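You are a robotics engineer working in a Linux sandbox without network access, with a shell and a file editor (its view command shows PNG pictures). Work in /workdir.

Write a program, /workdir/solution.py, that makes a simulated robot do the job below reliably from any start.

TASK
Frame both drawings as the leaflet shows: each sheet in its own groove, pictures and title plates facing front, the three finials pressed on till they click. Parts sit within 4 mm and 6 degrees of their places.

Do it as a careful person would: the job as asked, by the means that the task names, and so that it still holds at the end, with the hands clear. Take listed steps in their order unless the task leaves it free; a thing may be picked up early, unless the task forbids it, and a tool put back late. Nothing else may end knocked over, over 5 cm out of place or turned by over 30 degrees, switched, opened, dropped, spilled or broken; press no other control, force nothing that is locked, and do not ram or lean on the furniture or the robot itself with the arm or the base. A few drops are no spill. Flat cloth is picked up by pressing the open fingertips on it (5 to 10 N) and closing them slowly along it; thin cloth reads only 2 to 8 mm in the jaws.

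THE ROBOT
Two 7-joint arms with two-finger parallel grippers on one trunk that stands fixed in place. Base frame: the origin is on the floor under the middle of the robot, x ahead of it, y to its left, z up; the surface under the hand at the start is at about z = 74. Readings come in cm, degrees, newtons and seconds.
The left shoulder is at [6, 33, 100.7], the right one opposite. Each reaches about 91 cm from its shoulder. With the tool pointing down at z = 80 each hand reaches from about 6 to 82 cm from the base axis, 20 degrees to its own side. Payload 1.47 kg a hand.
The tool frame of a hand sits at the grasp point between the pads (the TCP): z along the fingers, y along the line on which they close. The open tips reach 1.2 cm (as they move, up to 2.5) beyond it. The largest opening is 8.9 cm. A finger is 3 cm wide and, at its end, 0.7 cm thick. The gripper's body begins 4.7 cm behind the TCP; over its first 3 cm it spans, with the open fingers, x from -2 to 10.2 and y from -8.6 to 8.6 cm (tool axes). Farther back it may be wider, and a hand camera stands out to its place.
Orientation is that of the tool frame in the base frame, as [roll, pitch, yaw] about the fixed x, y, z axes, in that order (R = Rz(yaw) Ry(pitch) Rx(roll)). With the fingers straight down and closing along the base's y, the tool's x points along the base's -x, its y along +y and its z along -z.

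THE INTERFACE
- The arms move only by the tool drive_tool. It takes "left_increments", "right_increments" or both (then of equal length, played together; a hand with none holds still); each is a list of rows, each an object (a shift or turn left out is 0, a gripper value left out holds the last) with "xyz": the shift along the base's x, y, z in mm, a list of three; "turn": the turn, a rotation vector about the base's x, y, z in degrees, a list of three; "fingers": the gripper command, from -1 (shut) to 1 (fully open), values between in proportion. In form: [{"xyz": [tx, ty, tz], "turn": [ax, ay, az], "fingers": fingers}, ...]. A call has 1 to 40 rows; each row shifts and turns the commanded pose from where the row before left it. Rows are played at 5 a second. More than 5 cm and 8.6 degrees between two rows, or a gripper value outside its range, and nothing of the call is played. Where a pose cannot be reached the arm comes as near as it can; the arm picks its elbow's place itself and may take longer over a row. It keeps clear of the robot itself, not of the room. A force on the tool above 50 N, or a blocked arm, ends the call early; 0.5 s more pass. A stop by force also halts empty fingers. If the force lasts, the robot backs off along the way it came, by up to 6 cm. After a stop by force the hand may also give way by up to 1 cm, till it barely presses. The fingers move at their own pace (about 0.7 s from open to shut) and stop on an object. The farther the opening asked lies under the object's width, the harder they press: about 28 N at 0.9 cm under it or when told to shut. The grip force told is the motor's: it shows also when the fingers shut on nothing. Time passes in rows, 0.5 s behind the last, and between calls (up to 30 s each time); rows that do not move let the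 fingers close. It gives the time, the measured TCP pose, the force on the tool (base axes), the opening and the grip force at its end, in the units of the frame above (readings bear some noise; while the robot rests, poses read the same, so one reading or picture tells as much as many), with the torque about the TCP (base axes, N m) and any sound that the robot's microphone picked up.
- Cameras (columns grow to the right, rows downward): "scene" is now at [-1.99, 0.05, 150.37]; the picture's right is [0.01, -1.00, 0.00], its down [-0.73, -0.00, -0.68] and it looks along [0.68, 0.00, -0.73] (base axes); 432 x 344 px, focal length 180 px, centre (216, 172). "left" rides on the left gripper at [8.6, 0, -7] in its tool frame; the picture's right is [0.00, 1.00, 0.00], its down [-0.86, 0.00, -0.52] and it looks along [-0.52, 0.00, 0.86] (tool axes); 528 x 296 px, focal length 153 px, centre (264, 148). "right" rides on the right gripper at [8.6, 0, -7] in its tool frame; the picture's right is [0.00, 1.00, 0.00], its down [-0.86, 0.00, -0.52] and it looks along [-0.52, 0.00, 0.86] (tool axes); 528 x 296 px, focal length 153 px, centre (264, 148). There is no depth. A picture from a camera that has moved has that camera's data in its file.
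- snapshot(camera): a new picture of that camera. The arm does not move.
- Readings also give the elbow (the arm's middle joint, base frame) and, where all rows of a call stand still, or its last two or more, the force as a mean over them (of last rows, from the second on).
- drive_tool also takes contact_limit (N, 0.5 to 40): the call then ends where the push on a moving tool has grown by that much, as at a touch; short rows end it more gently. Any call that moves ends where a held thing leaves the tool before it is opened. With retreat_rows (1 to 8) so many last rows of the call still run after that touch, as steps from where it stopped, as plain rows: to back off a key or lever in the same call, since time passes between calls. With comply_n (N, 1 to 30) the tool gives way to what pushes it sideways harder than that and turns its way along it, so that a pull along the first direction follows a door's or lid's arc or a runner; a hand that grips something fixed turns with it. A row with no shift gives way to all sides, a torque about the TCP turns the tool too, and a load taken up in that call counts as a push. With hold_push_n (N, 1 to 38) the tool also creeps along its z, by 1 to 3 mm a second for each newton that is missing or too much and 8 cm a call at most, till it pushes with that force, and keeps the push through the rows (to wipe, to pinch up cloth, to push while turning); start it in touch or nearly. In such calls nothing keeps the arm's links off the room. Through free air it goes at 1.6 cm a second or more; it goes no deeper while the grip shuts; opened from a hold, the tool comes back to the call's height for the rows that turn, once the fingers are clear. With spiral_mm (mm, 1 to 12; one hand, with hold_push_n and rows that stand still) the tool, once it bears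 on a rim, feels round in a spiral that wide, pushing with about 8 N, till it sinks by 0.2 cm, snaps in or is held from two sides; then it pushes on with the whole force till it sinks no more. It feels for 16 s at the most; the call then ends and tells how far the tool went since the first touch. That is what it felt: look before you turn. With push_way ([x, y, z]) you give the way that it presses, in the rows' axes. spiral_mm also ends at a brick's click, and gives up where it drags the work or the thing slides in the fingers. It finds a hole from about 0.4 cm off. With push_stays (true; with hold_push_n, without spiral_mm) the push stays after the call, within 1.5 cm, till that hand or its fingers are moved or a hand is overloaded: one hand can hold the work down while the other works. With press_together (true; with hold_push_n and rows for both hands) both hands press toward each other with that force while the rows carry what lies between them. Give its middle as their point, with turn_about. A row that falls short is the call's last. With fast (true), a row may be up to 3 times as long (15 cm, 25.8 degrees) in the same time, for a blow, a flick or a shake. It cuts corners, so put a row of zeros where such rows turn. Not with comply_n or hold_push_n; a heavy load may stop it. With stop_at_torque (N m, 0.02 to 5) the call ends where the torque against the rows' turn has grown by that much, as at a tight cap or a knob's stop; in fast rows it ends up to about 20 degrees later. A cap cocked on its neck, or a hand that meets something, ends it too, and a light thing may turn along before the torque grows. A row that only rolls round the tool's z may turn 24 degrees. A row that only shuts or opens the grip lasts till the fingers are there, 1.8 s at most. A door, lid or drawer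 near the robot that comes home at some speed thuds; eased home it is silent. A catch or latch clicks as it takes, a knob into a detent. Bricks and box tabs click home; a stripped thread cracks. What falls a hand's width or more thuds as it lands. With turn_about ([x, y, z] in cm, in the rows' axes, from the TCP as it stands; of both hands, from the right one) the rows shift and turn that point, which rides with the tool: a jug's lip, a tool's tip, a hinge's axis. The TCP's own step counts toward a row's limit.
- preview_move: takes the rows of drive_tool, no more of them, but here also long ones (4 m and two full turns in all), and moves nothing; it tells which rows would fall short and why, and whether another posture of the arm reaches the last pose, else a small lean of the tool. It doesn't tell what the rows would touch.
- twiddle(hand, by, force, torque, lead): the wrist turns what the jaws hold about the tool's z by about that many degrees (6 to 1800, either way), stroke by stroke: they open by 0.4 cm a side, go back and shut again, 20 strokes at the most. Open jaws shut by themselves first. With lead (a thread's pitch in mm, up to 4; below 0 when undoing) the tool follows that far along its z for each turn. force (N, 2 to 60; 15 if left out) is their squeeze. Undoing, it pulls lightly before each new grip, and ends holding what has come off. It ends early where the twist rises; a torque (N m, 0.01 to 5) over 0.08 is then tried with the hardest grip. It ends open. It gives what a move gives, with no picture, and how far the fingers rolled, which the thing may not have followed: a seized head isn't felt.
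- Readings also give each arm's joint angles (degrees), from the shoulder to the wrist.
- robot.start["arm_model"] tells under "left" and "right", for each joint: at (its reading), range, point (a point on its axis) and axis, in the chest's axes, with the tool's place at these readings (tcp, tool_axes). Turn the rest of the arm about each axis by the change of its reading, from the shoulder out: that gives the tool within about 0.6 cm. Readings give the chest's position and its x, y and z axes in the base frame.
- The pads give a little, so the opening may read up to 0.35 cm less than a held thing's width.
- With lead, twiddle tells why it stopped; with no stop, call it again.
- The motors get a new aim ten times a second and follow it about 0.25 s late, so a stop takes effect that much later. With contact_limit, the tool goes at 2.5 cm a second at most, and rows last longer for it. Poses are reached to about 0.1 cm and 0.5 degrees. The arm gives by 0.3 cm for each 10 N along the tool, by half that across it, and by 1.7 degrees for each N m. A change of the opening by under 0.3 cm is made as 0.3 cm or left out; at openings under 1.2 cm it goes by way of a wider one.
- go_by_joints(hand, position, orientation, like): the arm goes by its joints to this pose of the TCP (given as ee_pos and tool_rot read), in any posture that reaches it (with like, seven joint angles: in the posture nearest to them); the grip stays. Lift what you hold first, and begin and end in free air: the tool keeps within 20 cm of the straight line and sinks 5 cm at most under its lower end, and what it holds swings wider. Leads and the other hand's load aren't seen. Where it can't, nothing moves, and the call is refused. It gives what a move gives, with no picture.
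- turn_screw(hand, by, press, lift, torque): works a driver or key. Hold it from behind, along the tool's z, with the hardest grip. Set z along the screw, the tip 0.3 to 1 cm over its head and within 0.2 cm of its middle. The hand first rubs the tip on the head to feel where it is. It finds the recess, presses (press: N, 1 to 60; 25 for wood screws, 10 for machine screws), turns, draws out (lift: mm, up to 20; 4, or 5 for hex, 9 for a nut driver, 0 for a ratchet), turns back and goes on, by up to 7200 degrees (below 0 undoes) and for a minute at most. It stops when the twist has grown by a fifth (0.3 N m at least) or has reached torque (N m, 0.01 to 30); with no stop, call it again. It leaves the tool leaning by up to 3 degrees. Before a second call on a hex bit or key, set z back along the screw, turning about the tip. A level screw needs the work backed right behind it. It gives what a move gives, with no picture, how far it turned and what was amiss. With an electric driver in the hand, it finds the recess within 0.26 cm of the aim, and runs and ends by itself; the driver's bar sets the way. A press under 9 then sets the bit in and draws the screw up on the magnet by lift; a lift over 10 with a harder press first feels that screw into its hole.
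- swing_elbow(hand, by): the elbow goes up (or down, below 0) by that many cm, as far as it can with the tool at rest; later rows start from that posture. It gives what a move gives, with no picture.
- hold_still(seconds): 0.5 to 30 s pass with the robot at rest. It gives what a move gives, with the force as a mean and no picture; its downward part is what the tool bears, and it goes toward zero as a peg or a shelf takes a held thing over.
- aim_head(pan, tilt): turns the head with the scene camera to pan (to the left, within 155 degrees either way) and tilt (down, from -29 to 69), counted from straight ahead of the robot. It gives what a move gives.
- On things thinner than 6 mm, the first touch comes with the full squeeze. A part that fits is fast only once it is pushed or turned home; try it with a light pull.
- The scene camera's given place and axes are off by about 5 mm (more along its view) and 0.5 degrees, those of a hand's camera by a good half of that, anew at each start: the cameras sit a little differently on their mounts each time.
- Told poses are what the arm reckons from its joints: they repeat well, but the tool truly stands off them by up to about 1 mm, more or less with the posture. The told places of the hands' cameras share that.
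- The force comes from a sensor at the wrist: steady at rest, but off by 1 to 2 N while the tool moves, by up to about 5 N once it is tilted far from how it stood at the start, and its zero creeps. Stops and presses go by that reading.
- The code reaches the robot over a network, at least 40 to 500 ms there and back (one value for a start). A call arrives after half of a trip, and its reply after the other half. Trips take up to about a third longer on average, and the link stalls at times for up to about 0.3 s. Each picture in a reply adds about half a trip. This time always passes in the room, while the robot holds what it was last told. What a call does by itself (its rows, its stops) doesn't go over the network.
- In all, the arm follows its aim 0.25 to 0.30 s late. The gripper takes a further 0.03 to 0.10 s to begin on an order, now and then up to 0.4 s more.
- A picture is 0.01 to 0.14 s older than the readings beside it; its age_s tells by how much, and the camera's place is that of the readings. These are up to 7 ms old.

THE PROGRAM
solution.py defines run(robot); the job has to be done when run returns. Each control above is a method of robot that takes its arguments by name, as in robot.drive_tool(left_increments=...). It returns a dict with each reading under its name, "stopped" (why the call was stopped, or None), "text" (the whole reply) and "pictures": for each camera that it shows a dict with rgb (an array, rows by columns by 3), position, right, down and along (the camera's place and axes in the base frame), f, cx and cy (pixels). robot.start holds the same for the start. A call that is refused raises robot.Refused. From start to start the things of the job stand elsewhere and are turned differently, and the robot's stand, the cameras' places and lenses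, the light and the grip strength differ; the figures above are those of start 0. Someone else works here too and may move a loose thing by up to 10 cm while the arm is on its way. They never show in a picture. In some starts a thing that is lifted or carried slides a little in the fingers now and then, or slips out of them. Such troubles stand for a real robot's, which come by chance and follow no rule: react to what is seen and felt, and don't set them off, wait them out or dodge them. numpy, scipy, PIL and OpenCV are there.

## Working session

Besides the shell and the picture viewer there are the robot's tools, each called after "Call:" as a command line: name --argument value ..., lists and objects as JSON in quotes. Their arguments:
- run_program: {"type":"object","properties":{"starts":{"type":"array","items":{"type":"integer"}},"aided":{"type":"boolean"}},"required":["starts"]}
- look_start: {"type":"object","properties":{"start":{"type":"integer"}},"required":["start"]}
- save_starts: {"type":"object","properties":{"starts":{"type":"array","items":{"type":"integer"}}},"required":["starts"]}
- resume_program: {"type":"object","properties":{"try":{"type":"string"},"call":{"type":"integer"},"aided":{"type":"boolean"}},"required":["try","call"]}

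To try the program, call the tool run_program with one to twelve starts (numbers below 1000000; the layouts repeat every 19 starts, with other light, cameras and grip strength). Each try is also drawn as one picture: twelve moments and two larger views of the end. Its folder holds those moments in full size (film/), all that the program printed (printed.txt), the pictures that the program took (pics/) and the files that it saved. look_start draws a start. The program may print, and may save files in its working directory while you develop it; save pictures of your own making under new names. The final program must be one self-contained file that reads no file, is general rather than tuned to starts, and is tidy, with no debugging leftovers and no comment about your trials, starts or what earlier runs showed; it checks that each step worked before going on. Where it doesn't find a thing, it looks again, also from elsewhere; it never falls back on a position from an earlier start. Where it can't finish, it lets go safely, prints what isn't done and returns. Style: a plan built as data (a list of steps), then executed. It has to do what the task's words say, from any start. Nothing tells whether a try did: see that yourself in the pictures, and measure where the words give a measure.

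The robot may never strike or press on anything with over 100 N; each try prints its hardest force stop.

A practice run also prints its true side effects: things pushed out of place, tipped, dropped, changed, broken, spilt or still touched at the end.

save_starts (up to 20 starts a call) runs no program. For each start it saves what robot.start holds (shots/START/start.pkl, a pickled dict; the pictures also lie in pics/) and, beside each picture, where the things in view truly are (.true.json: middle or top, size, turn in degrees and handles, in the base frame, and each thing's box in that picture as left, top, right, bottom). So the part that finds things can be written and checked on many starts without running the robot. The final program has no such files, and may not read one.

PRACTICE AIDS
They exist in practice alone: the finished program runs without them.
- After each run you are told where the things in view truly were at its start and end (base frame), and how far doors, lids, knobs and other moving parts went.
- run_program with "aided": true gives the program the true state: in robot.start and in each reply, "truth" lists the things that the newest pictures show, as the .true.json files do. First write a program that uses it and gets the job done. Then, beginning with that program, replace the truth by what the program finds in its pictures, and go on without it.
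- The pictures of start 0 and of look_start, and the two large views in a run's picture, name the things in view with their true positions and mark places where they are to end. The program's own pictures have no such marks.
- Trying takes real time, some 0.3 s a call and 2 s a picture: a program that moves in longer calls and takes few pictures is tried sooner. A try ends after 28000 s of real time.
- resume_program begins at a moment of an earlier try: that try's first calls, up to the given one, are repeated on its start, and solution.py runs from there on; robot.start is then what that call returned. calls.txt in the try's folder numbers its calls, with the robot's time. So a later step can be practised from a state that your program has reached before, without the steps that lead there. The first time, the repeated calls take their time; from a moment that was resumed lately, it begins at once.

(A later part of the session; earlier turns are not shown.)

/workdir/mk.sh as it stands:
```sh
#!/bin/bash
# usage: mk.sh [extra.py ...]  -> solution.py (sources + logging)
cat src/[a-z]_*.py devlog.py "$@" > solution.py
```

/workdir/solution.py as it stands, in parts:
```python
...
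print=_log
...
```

```bash
cd /workdir && cat src/f_parts.py src/g_shop.py
```

```text
# ---------------------------------------------------------------------------- the parts of the frame

Hold = namedtuple("Hold", "tool width opening cost")

# alike: turns of the shape that change nothing
# rests: the ways in which it can stand or lie; stops: the ways in which it may be put down to be taken anew
# mouth: its height over its seat as it first enters; inside: the height under which it is safely in
# play: how far it may be off in x and y as it enters
# doubt: how far it may seem to be off in the fingers: along and about the pads' level line, their normal and their steepest line
Kind = namedtuple("Kind", "name shape alike rests stops holds mouth inside play doubt", defaults=[(0.07, 0.02, 0.15, 0.1, 0.4, 0.15)])


def holds(points, closings, angles, bites, straight=-Z):
    """All ways to take a shape, as tool poses in its frame, each with what speaks against it.

    A point is (place, cost), a closing (axis, width, opening, cost) and a bite (how far the tips
    go past the point, how far the point lies off the middle of the pads, cost).
    """
    result = []
    for (point, a), (axis, width, opening, b), angle, (past, off, c), side in itertools.product(
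            points, closings, angles, bites, (1, -1)):
        way = apply(spin(axis, angle), straight)
        tool = frame(point, way, np.cross(side * axis, way)) @ shift(-off, 0, past - tip_reach(width))
        result.append(Hold(tool, width, opening, a + b + c))
    return sorted(result, key=lambda hold: hold.cost)


def both_ways(*values):
    return sorted({sign * value for value in values for sign in (1, -1)})


def all_round(*rests):
    return [spin(Z, yaw) @ rest for rest in rests for yaw in range(0, 360, 45)]


HALF_TURN = spin(Z, 180)
CORNER_BITES = [(0.75, off, 4) for off in both_ways(0.75)] + [(0.55, off, 7) for off in both_ways(0.95)]
POST_HOLDS = holds([(z * Z, cost) for z, cost in ((11.2, 0), (9.5, 4), (6.8, 8), (4.0, 12), (1.5, 16), (0.6, 20))],
                   [(Y, 3.0, 5.2, 0), (X, 2.2, 4.4, 6), (Y, 3.0, 3.9, 8), (X, 2.2, 3.1, 14)],
                   both_ways(0, 30, 45, 60, 90, 120), [(2.0, 0, 0), (0.8, 0, 3), (0.1, 0, 9)] + CORNER_BITES)
POST_RESTS = [SAME, spin(X, 90), spin(Y, 90)]
FLAT_RESTS = [spin(X, 90), SAME, spin(Y, 90)]
SHEET_CLOSINGS = [(Y, SHEET_THICKNESS, 2.2, 0), (Y, SHEET_THICKNESS, 1.4, 8), (Y, SHEET_THICKNESS, 4.4, 10)]
SHEET_BITES = [(2.5, 0, 0), (0.9, 0, 12)]
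SHEET_HOLDS = holds([(SHEET_HEIGHT * Z, 0)], SHEET_CLOSINGS, both_ways(0, 15), [(3.0, 0, 0), (0.9, 0, 14), (0.5, 0, 28)])
SHEET_HOLDS += holds([(0 * Z, 10)], SHEET_CLOSINGS, (150, 180, 210), SHEET_BITES)
for flank in (1, -1):
    SHEET_HOLDS += (holds([((5.2 * flank, 0, 13.5), 20)], SHEET_CLOSINGS, flank * np.array([0, 40, 90]), [(3.2, 0, 0), (2.0, 0, 6)])
                    + holds([((5.4 * flank, 0, 6.75), 10)], SHEET_CLOSINGS, flank * np.array([60, 90, 120]), SHEET_BITES)
                    + holds([((5.2 * flank, 0, 0), 20)], SHEET_CLOSINGS, flank * np.array([90, 140, 180]), [(2.5, 0, 0)]))
SHEET_HOLDS.sort(key=lambda hold: hold.cost)
SHEET_STOPS = all_round(*[spin(X, -55) @ spin(Y, angle) for angle in (0, 90, 180, 270)])
PLATE_ENDS = [(X, 5.6, 7.0, 0), (X, 5.6, 6.4, 8)]
PLATE_HOLDS = (holds([(0.9 * Z, 0)], PLATE_ENDS, both_ways(0, 16, 22, 30, 40),
                     [(past, off, cost) for past, cost in ((0.55, 0), (0.4, 3)) for off in both_ways(0, 0.5)])
               + holds([(1.3 * Z, 20)], PLATE_ENDS, both_ways(30, 38, 45, 55), [(0, off, 0) for off in both_ways(1.5)])
               + holds([(-0.5 * Z, 20)], PLATE_ENDS, both_ways(125, 135, 142, 150), [(0, off, 0) for off in both_ways(1.5)])
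               + holds([(0.4 * Z, 10)], PLATE_ENDS, both_ways(60, 90, 120, 135, 150), [(0, off, 0) for off in both_ways(0, 1.2, 1.5)])
               + holds([((x, 0, 0.4), 30) for x in both_ways(0, 2)], [(Z, 2.8, 4.2, 0)], range(0, 360, 45),
                       [(0, off, 0) for off in both_ways(0, 1.5)], X))
PLATE_HOLDS.sort(key=lambda hold: hold.cost)
FINIAL_HOLDS = holds([(2.14 * Z, 0)], [(Y, 1.9, 3.7, 0), (Y, 1.9, 2.8, 8)], both_ways(0, 30, 45, 60, 90),
                     [(1.7, 0, 0), (0.7, 0, 3)] + CORNER_BITES)
RAIL_HOLDS = holds([((x, 0, 0.6), abs(x) * 3) for x in both_ways(0, 4)], [(Y, 3.2, 5.2, 0), (Y, 3.2, 4.2, 8)],
                   both_ways(0, 20), [(1.15, 0, 0), (0.35, 0, 12)])


def post_kind(name, alike):
    stops = all_round(SAME, spin(Y, 90), spin(Y, -90), spin(X, 90))
    return Kind(name, POST, alike, POST_RESTS, stops, POST_HOLDS, 1.5, 0.95, (0.15, 0.15))


def sheet_kind(name, shape, alike):
    return Kind(name, shape, alike, FLAT_RESTS, SHEET_STOPS, SHEET_HOLDS, POST_HEIGHT, 9.0, (0.2, 0.14))


def plate_kind(colour):
    return Kind("plate", title_plate(colour), [SAME], FLAT_RESTS, all_round(spin(X, -90), SAME), PLATE_HOLDS, 1.0, 0.65,
                (0.13, 0.11), (0.03, 0.1, 0.15, 0.1, 0.4, 0.8))


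END_POST, MIDDLE_POST = post_kind("end post", [SAME]), post_kind("middle post", [SAME, HALF_TURN])
BACKING, PANE = sheet_kind("backing", sheet("board"), [SAME]), sheet_kind("pane", sheet("glass"), [SAME])
POT, LEAF = sheet_kind("drawing", sheet("cream"), [SAME]), sheet_kind("drawing", sheet("blue"), [SAME])
MOUNT = sheet_kind("mount", window_mount(), [SAME])
TOP_RAIL = Kind("rail", RAIL, [SAME, HALF_TURN], [SAME, spin(X, 90)], all_round(SAME)[:4], RAIL_HOLDS,
                PIN_HEIGHT, 1.3, (0.12, 0.12))
KNOB = Kind("finial", FINIAL, [spin(Z, a) for a in range(0, 360, 15)], [SAME, spin(Y, 85)],
            [SAME] + all_round(spin(Y, 85)), FINIAL_HOLDS, PIN_HEIGHT - RAIL_THICKNESS, 0.55, (0.12, 0.12))
SIGNS = {"left": 1, "right": -1}


class Part(Body):
    """A part with its home in the rack of one side and its seat on the plinth."""

    def __init__(self, name, kind, side, home, seat):
        super().__init__(name, kind.shape)
        self.kind, self.side, self.home, self.seat = kind, side, home, seat
        self.last_seen = self.gripped = self.doubt = self.carry = self.picture = None
        self.folds, self.slide = np.empty((0, 3)), 0.0
        self.strayed = self.put_off = False

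    @property
    def held(self):
        return isinstance(self.carrier, Hand)

    @property
    def faced(self):
        """Whether it can be seen which is its front."""
        return self.picture is not None or self.kind.name == "plate"

    def take_up(self, carry, place, aside=0.12, turned=1.0):
        """Notes that it is gripped. If it was loose, it may sit in the fingers so far aside and turned."""
        self.strayed, self.folds, self.slide = self.carrier is None, self.folds[:0], 0.0
        self.doubt = np.maximum(self.kind.doubt, self.strayed * np.array([aside, 0, 0, 0, turned, 0]))
        self.carrier, self.carry, self.place, self.gripped = carry.hand, carry, place, place

    def lose(self):
        self.last_seen, self.place, self.carrier = self.pose, None, None


def ways_up(part, at):
    """The poses that a sheet may be taken to have; a plain one has no top."""
    return [at] if part.kind.name == "drawing" else [at, at @ shift(z=SHEET_HEIGHT) @ spin(Y, 180)]


def parts():
    """The kit, by name. In the racks all parts face the robot; the plinth's -x end is its left end."""
    kit = []

    def add(name, kind, side, home, seat, turn=0):
        home = shift(home[0], SIGNS[side] * home[1], home[2]) @ spin(Z, turn - 90)
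        kit.append(Part(name, kind, side, home, pose(seat) @ spin(Z, turn)))

    top = POST_HEIGHT + RAIL_THICKNESS
    for side, sign in SIGNS.items():
        add(f"{side} post", END_POST, side, (2, -4, 0), (-sign * POST_PITCH, POST_LINE, 0), 90 - 90 * sign)
        add(f"{side} finial", KNOB, side, (-5, -4, 0), (-sign * POST_PITCH, POST_LINE, top))
        add(f"{side} title plate", plate_kind("gold" if sign > 0 else "silver"), side, (-10.5, -4, 0.2),
            (-sign * POST_PITCH / 2, PLATE_LINE, 0))
        for groove, kind in enumerate((BACKING, POT if sign > 0 else LEAF, MOUNT, PANE)):
            add(f"{side} {kind.name}", kind, side, (SHEET_SLOTS[kind.name], 6, -1.4),
                (-sign * POST_PITCH / 2, POST_LINE + (1.5 - groove) * GROOVE_PITCH, 0))
    add("middle post", MIDDLE_POST, "left", (2, -9.8, 0), (0, POST_LINE, 0))
    add("middle finial", KNOB, "left", (-5, -9.8, 0), (0, POST_LINE, top))
    kit.append(Part("top rail", TOP_RAIL, "right", shift(0, 9.9, 0.8), shift(0, POST_LINE, POST_HEIGHT)))
    return {part.name: part for part in kit}


# ---------------------------------------------------------------------------- the workplace

RACK_TOP, PLINTH_TOP = TABLE + 1.8, TABLE + 2.4
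FURNITURE = [Placed(Shape(("table", box(200, 200, -10, 0))), shift(TABLE_FRONT + 100, 0, TABLE)),
             Placed(Shape(("wall", box(20, 200, 0, 100))), shift(TABLE_BACK + 18, 0, TABLE))]


class Stand(Body):
    """A rack or the plinth, with the height of its top."""

    def __init__(self, name, shape, level):
        super().__init__(name, shape)
        self.level, self.complaints = level, 0


class Shop:
    """The robot and all that is known of the things around it."""

    def __init__(self, robot):
        self.link = Link(robot)
        self.hands = {side: Hand(self.link, side) for side in SIGNS}
        self.cameras = {name: Camera(name) for name in ("scene", *SIGNS)}
        self.plinth, self.leaflet = Stand("plinth", PLINTH, PLINTH_TOP), Body("leaflet", LEAFLET)
        self.racks = {side: Stand(f"{side} rack", rack(sign), RACK_TOP) for side, sign in SIGNS.items()}
        self.parts, self.cloth = parts(), []

    @property
    def stands(self):
        return [*self.racks.values(), self.plinth]

    @property
    def midline(self):
        """The y of the line between the racks, which is the middle of the workplace."""
        return np.mean([body.pose[1, 3] for body in self.racks.values() if body.known] or 0)

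    def things(self, *but):
        return [body.placed for body in (*self.stands, self.leaflet, *self.parts.values()) if body.known and body not in but]

    def carried_by(self, body):
        return [part for part in self.parts.values() if part.carrier is body]

    def other_hand(self, hand):
        return next(other for other in self.hands.values() if other is not hand)

    def obstacles(self, hand, *but):
        """What a hand has to keep clear of. The other hand is parked while it moves."""
        other = self.other_hand(hand)
        return Obstacles(self.things(*but) + FURNITURE + [Placed(gripper(FULL_OPENING), other.park)] + limbs(other.chain, other.rest))

    def hands_for(self, place):
        """Both hands, the one on the side of the place first."""
        return sorted(self.hands.values(), key=lambda hand: hand.sign * (self.midline - place[1]))

    def look(self, name):
        picture = self.link.robot.snapshot(camera=name)["pictures"][name]
        screens = [Placed(gripper(round(hand.opening, 1)), hand.pose) for hand in self.hands.values()]
        screens += [arm for hand in self.hands.values() if hand.side != name for arm in limbs(hand.chain, hand.joints)]
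        view = View(self.cameras[name], picture, screens)
        if view.camera.white is None:
            view.balance()
        return view

    def ground(self, spots):
        """The spots, each at the height of the table or of the rack or plinth that stands there."""
        spots = np.array(spots, float)
        spots[:, 2] = TABLE
        for body in self.stands:
            if body.known:
                spots[body.shape.distance(apply(inverse(body.pose), spots + Z)) < 0, 2] = body.pose[2, 3]
        return spots

    def spots(self, pitch, about=None, within=None):
        """A grid over the table, or over the part of it near a place."""
        spots = corners(np.arange(TABLE_FRONT, TABLE_BACK, pitch), np.arange(-TABLE_SIDE, TABLE_SIDE, pitch), [TABLE])
        if about is not None:
            spots = spots[np.linalg.norm(spots[:, :2] - about[:2], axis=1) < within]
        return self.ground(spots)
```

```bash
cd /workdir && cat tmp/stress.py; echo ----; cat tmp/x1.py; echo ----; cat tmp/x3.py; echo ---; cat src/h_motion.py
```

```text
# forced slips for practice: _WANT(name,rng) -> how many times to drop it
import random as _r
_DROPS={}
def _truth_of(shop,part):
    key={'drawing':'study'}.get(part.kind.name,part.kind.name.split()[-1]); c=[t for t in (_T[0] or []) if key in t['name']]
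    return [(t['centre'],t['yaw'],t['tilt']) for t in c]
_deliver=deliver
def deliver(shop,hand,part):
    n=_DROPS.get(part.name,0); r=_r.Random(f"{part.name}{n}{_SALT}{shop.link.robot.start['left_ee_pos']}{shop.link.robot.start['pictures']['scene']['f'] if 'scene' in shop.link.robot.start.get('pictures',{}) else 0}")
    if part.carry.stopover or not _WANT(part.name,n,r):
        _DROPS[part.name]=n+(not part.carry.stopover)*99; return _deliver(shop,hand,part)
    _DROPS[part.name]=n+1
    park(shop,shop.other_hand(hand)); path=best_route(shop,hand,hover_over_seat(shop,hand,part))
    if path is None: return _deliver(shop,hand,part)
    path=stations(hand.aim,*path)[:40]; k=r.randrange(1+len(path)//5,len(path)+1); P=[hand.aim]+path[:k+2]
    rows=[{"xyz":(10*w).tolist(),"turn":t.tolist()} for w,t in map(between,P,P[1:])][:40]; rows[k-1]['fingers']=min(1,2*(hand.opening+1.2)/8.9-1)
    shop.link.call('drive_tool',**{hand.side+'_increments':rows}); hand.aim=hand.pose
    try: hand.fingers(0)
    except Slipped: pass
    _log('RELEASED',part.name,k,len(path),hand.opening); _pk.dump(_state(shop),open(f'state_c{_N[1]}.pkl','wb'))
    raise Slipped('forced')
_locate=locate
def locate(shop,part):
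    if not part.known or part.carrier is None: _pk.dump(_state(shop),open(f'state_c{_N[1]}.pkl','wb')); _log('STEP fit the '+part.name,f'c{_N[1]}')
    _locate(shop,part)
_SALT=0
print=_log
----
def _tr(shop,key='backing'):
    v=shop.look('scene'); _log('TRUTH',[(t['centre'],t['yaw'],t['tilt']) for t in v.truth if key in t['name']])
def _exp(shop,name):
    part=shop.parts[name]; rack=shop.racks['left']
    take(shop,part,choose_carry(shop,part)); hand=part.carrier
    lay_down(shop,hand,part); _log('LAID',part.middle,part.pose[:3,2]); _tr(shop)
    _log('INSPECT',inspect(shop,part)); _pk.dump(_state(shop),open(f'state_c{_N[1]}.pkl','wb')); _log('STEP fit the left backing',f'c{_N[1]}')
    raise SystemExit
_mp=make_plan
def make_plan(): return [s._replace(action=_exp) if s.words=='fit the left backing' else s for s in _mp()]
----
print=_log
def _exp(shop,name):
    ok=_attempt(shop,Step('x','fit the '+name,press_finial if 'finial' in name else fit_part,(name,))); _log('RESULT',name,ok)
---


# ---------------------------------------------------------------------------- getting about

CEILING, ROOM, SLIDE = 116.0, 1.8, 2.4
HAND_CAMERA = pose((8.6, 0, -7)) @ spin(Y, -31) @ spin(Z, 90)


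def crossings(start, goal):
    """Lists of poses that lead to the goal: turning the short way, and with a whole turn more either way."""
    yield [goal]
    for whole in sorted((-360, 360), key=lambda turn: turn * between(start, goal)[1][2]):
        shares = np.linspace(0, 1, 7)[1:]
        yield [pose(at[:3, 3], (spin(Z, whole * share) @ at)[:3, :3]) for share in shares for at in [blend(start, goal, share)]]


def routes(shop, hand, goal, opening):
    """Paths that rise, cross clear of everything and come down to the goal, each with the joints at its end."""
    load = shop.carried_by(hand)
    obstacles = shop.obstacles(hand, *load)
    fingers = gripper(round(max(opening, hand.opening), 1))

    def clear(tool):
        return obstacles.gap(fingers, tool) > ROOM and all(
            obstacles.gap(part.shape, moved(tool @ part.place, -sag * Z)) > 0.5 * ROOM for part in load for sag in (0, SLIDE))

    start, reach = hand.aim, hand.chain.within_reach
    for leap, which in itertools.product((40, 90), range(3)):
        for height in np.arange(min(start[2, 3], goal[2, 3]), CEILING, 2.0):
            top, end = (at_height(at, max(at[2, 3], height)) for at in (start, goal))
            across = [reach(at) for at in [top] + stations(top, *list(crossings(top, end))[which])]
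            if all(map(clear, across[::-1])):
                path = [reach(at) for at in stations(start, top)] + across[1:]
                path += [reach(at) for at in stations(end, goal)[:-1]] + [goal]
                joints = hand.chain.follow(path, hand.joints, leap)
                if joints is not None:
                    yield path, joints
                    break


def best_route(shop, hand, goal, opening=None, onward=()):
    """The first route that ends in a posture from which the way leads on through other poses, or None."""
    for path, joints in routes(shop, hand, goal, opening or 0.0):
        if hand.chain.follow(map(hand.chain.within_reach, stations(goal, *onward)), joints) is not None and hand.gets_along(path):
            return path
    return None


def travel(shop, hand, goal, opening=None, onward=()):
    """Goes to a pose in free air, by way of the park where the arm's posture does not lead there."""
    park(shop, shop.other_hand(hand))
    path = best_route(shop, hand, goal, opening, onward)
    if path is None:
        park(shop, hand)
        path = best_route(shop, hand, goal, opening, onward) or best_route(shop, hand, goal, opening)
    if path is None:
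        raise Trouble(f"the {hand.side} hand finds no way to {np.round(goal[:3, 3])}")
    if hand.move(*path, opening=opening, rest=1):
        raise Trouble(f"the {hand.side} hand was stopped on its way")
    way, turn = apart(hand.pose, goal)
    if way > 0.6 or turn > 2.5:
        hand.aim = hand.pose
        raise Trouble(f"the {hand.side} hand fell short of {np.round(goal[:3, 3])}")


def way_out(tool):
    """The steepest direction in the plane of the pads."""
    return unit(Z - tool[2, 1] * tool[:3, 1])


def above(shop, hand, tool, opening, way=Z):
    """The lowest pose over a tool pose at which the gripper has room all round."""
    obstacles = shop.obstacles(hand, *shop.carried_by(hand))
    rise = next((z for z in np.arange(3.0, 20.0) if obstacles.gap(gripper(opening), moved(tool, z * way)) > ROOM + 0.2), 20.0)
    return hand.chain.within_reach(moved(tool, rise * way))


def park(shop, hand):
    """Takes a hand out of the way and sets its posture right again."""
    if apart(hand.aim, hand.park)[0] > 1:
        top = at_height(hand.aim, hand.park[2, 3])
        plain = [*map(hand.chain.within_reach, stations(hand.aim, top)), pose(hand.park[:3, 3], top[:3, :3])]
        if hand.move(*(best_route(shop, hand, hand.park) or plain)) or hand.pose[2, 3] < hand.park[2, 3] - 9:
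            raise Trouble(f"the {hand.side} hand does not get out of the way")
    if np.abs(hand.joints - hand.rest).max() > 20 or apart(hand.pose, hand.aim)[0] > 1:
        hand.swing_home()


def postures(hand, tool, obstacles):
    """The joint angles in which an arm comes to a pose from its park, turning one way round or the other."""
    for way in itertools.islice(crossings(hand.park, moved(tool, 10 * Z)), 2):
        path = [*map(hand.chain.within_reach, stations(hand.park, *way, pace=12, sweep=24)), tool]
        joints = hand.chain.follow(path, hand.rest, leap=70)
        if joints is not None and (lean(tool) < 25 or min(obstacles.gap(*arm) for arm in limbs(hand.chain, joints)[1:]) > 0):
            yield joints


def discomfort(hand, tool, obstacles):
    """What speaks against the posture that a pose needs; infinite where the arm does not get there."""
    efforts = []
    for joints in postures(hand, tool, obstacles):
        efforts.append(strain(joints))
        if abs(joints[6]) < 150:
            break
    return min(efforts, default=np.inf)


def viewpoint(shop, hand, part, used, distance):
    """A tool pose from which the hand's camera sees a part well, and otherwise than from the used ones."""
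    obstacles, others = shop.obstacles(hand), shop.things(part)
    points, choices = apply(part.pose, part.shape.filling), []
    for side, tilt, farther in itertools.product(range(0, 360, 30), (25, 0, -15), (0, 4, 9, 15)):
        tool = pointing_down((0, 0, 0), side, tilt)
        eye = tool @ HAND_CAMERA
        tool = moved(tool, part.middle - eye[:3, 3] - (distance + farther) * eye[:3, 2])
        if obstacles.gap(gripper(FULL_OPENING), tool) > ROOM + 0.2:
            eye = tool @ HAND_CAMERA
            again = max([eye[:3, 2] @ (at @ HAND_CAMERA)[:3, 2] for at in used], default=0.0)
            cost = 40 * screened(eye[:3, 3], points, others).mean() + 0.8 * farther + 50 * max(again - 0.6, 0)
            cost += 12 * part.faced * max(0.55 - eye[:3, 2] @ part.pose[:3, 1], 0)
            choices.append((cost + 0.02 * apart(hand.aim, tool)[1], tool))
    best = (np.inf, None)
    for cost, tool in sorted(choices, key=lambda choice: choice[0]):
        if cost > best[0]:
            break
        best = min(best, (cost + discomfort(hand, tool, obstacles), tool), key=lambda choice: choice[0])
    return best[1]


Grasp = namedtuple("Grasp", "cost tool")
Carry = namedtuple("Carry", "cost hand hold take leave stopover lift", defaults=[None] * 6)
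RISES = (0.0, 1.5, 3.0, 5.0, 8.0, 12.0)
MOST_LEAN = 62


class Stance:
    """A part at one pose, and how well a hand can hold it there.

    It may be let go `slack` above that pose, and has to be held just so from `mouth` above it.
    """

    def __init__(self, shop, hand, part, at, slack=0.0, mouth=0.0):
        self.hand, self.part, self.at, self.mouth, self.grasps = hand, part, at, mouth, {}
        self.obstacles, self.itself = shop.obstacles(hand, part), Obstacles([Placed(part.shape, at)])
        self.floors = np.linspace(0, slack, 12 if slack else 1)

    def tools(self, hold):
        return [tool for turn in self.part.kind.alike for tool in [self.at @ turn @ hold.tool] if lean(tool) < MOST_LEAN]

    def gap(self, hold, tool):
        return min(self.obstacles.gap(gripper(opening), tool) for opening in (hold.opening, hold.width))

    def objections(self, hold, tool):
        """The cost of leaning, of turning the hand, of a grip that has failed and of cloth between the fingers."""
        pinched = np.abs(apply(inverse(tool), self.part.folds) - 0.7 * Z) < (1.7, hold.opening / 2 + 0.4, 2.1)
        return (0.25 * lean(tool) + 0.03 * apart(tool, self.hand.aim)[1] + self.part.failures(self.hand, tool)
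                + 8 * np.sqrt(pinched.all(axis=1).sum()))

    def grasp(self, hold):
        """The best turn of a hold, with its cost."""
        key = (hold.tool.tobytes(), hold.opening)
        if key in self.grasps:
            return self.grasps[key]
        best = Grasp(np.inf, None)
        for cost, tool in sorted(((self.objections(hold, tool), tool) for tool in self.tools(hold)), key=lambda pair: pair[0]):
            floor = next((z for z in self.floors if self.gap(hold, moved(tool, z * Z)) > 0.12), None) if cost < best.cost else None
            way = way_out(tool)
            if floor is None or min(self.itself.gap(gripper(hold.opening), moved(tool, z * way)) for z in RISES) < 0.05:
                continue
            gap = min(self.gap(hold, moved(tool, floor * Z + z * way)) for z in RISES[1:])
            if gap > 0.12:
                cost += 20 * max(0.6 - gap, 0) + 15 * floor / (self.floors[-1] + 0.5)
                cost += max(discomfort(self.hand, moved(tool, z * Z), self.obstacles) for z in {floor, max(floor, self.mouth)})
                best = min(best, Grasp(cost, tool), key=lambda grasp: grasp.cost)
        return self.grasps.setdefault(key, best)


def plan_carry(start, target, limit=np.inf):
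    """The best way, cheaper than the limit, to carry a part from one stance to another; or None."""
    best, (familiar, other) = None, sorted((start, target), key=lambda stance: -len(stance.grasps))
    for hold in start.part.kind.holds:
        if hold.cost < limit and other.tools(hold) and hold.cost + familiar.grasp(hold).cost < limit:
            cost = hold.cost + start.grasp(hold).cost + target.grasp(hold).cost
            if cost < limit:
                best, limit = Carry(cost, start.hand, hold, start.grasp(hold).tool, target.grasp(hold).tool), cost
    return best
```

```bash
cd /workdir && ./mk.sh && ./py -c "import ast;ast.parse(open('solution.py').read());print('ok')" && rm -rf old/src_066 && cp -r src old/src_066
```

```text
ok
```

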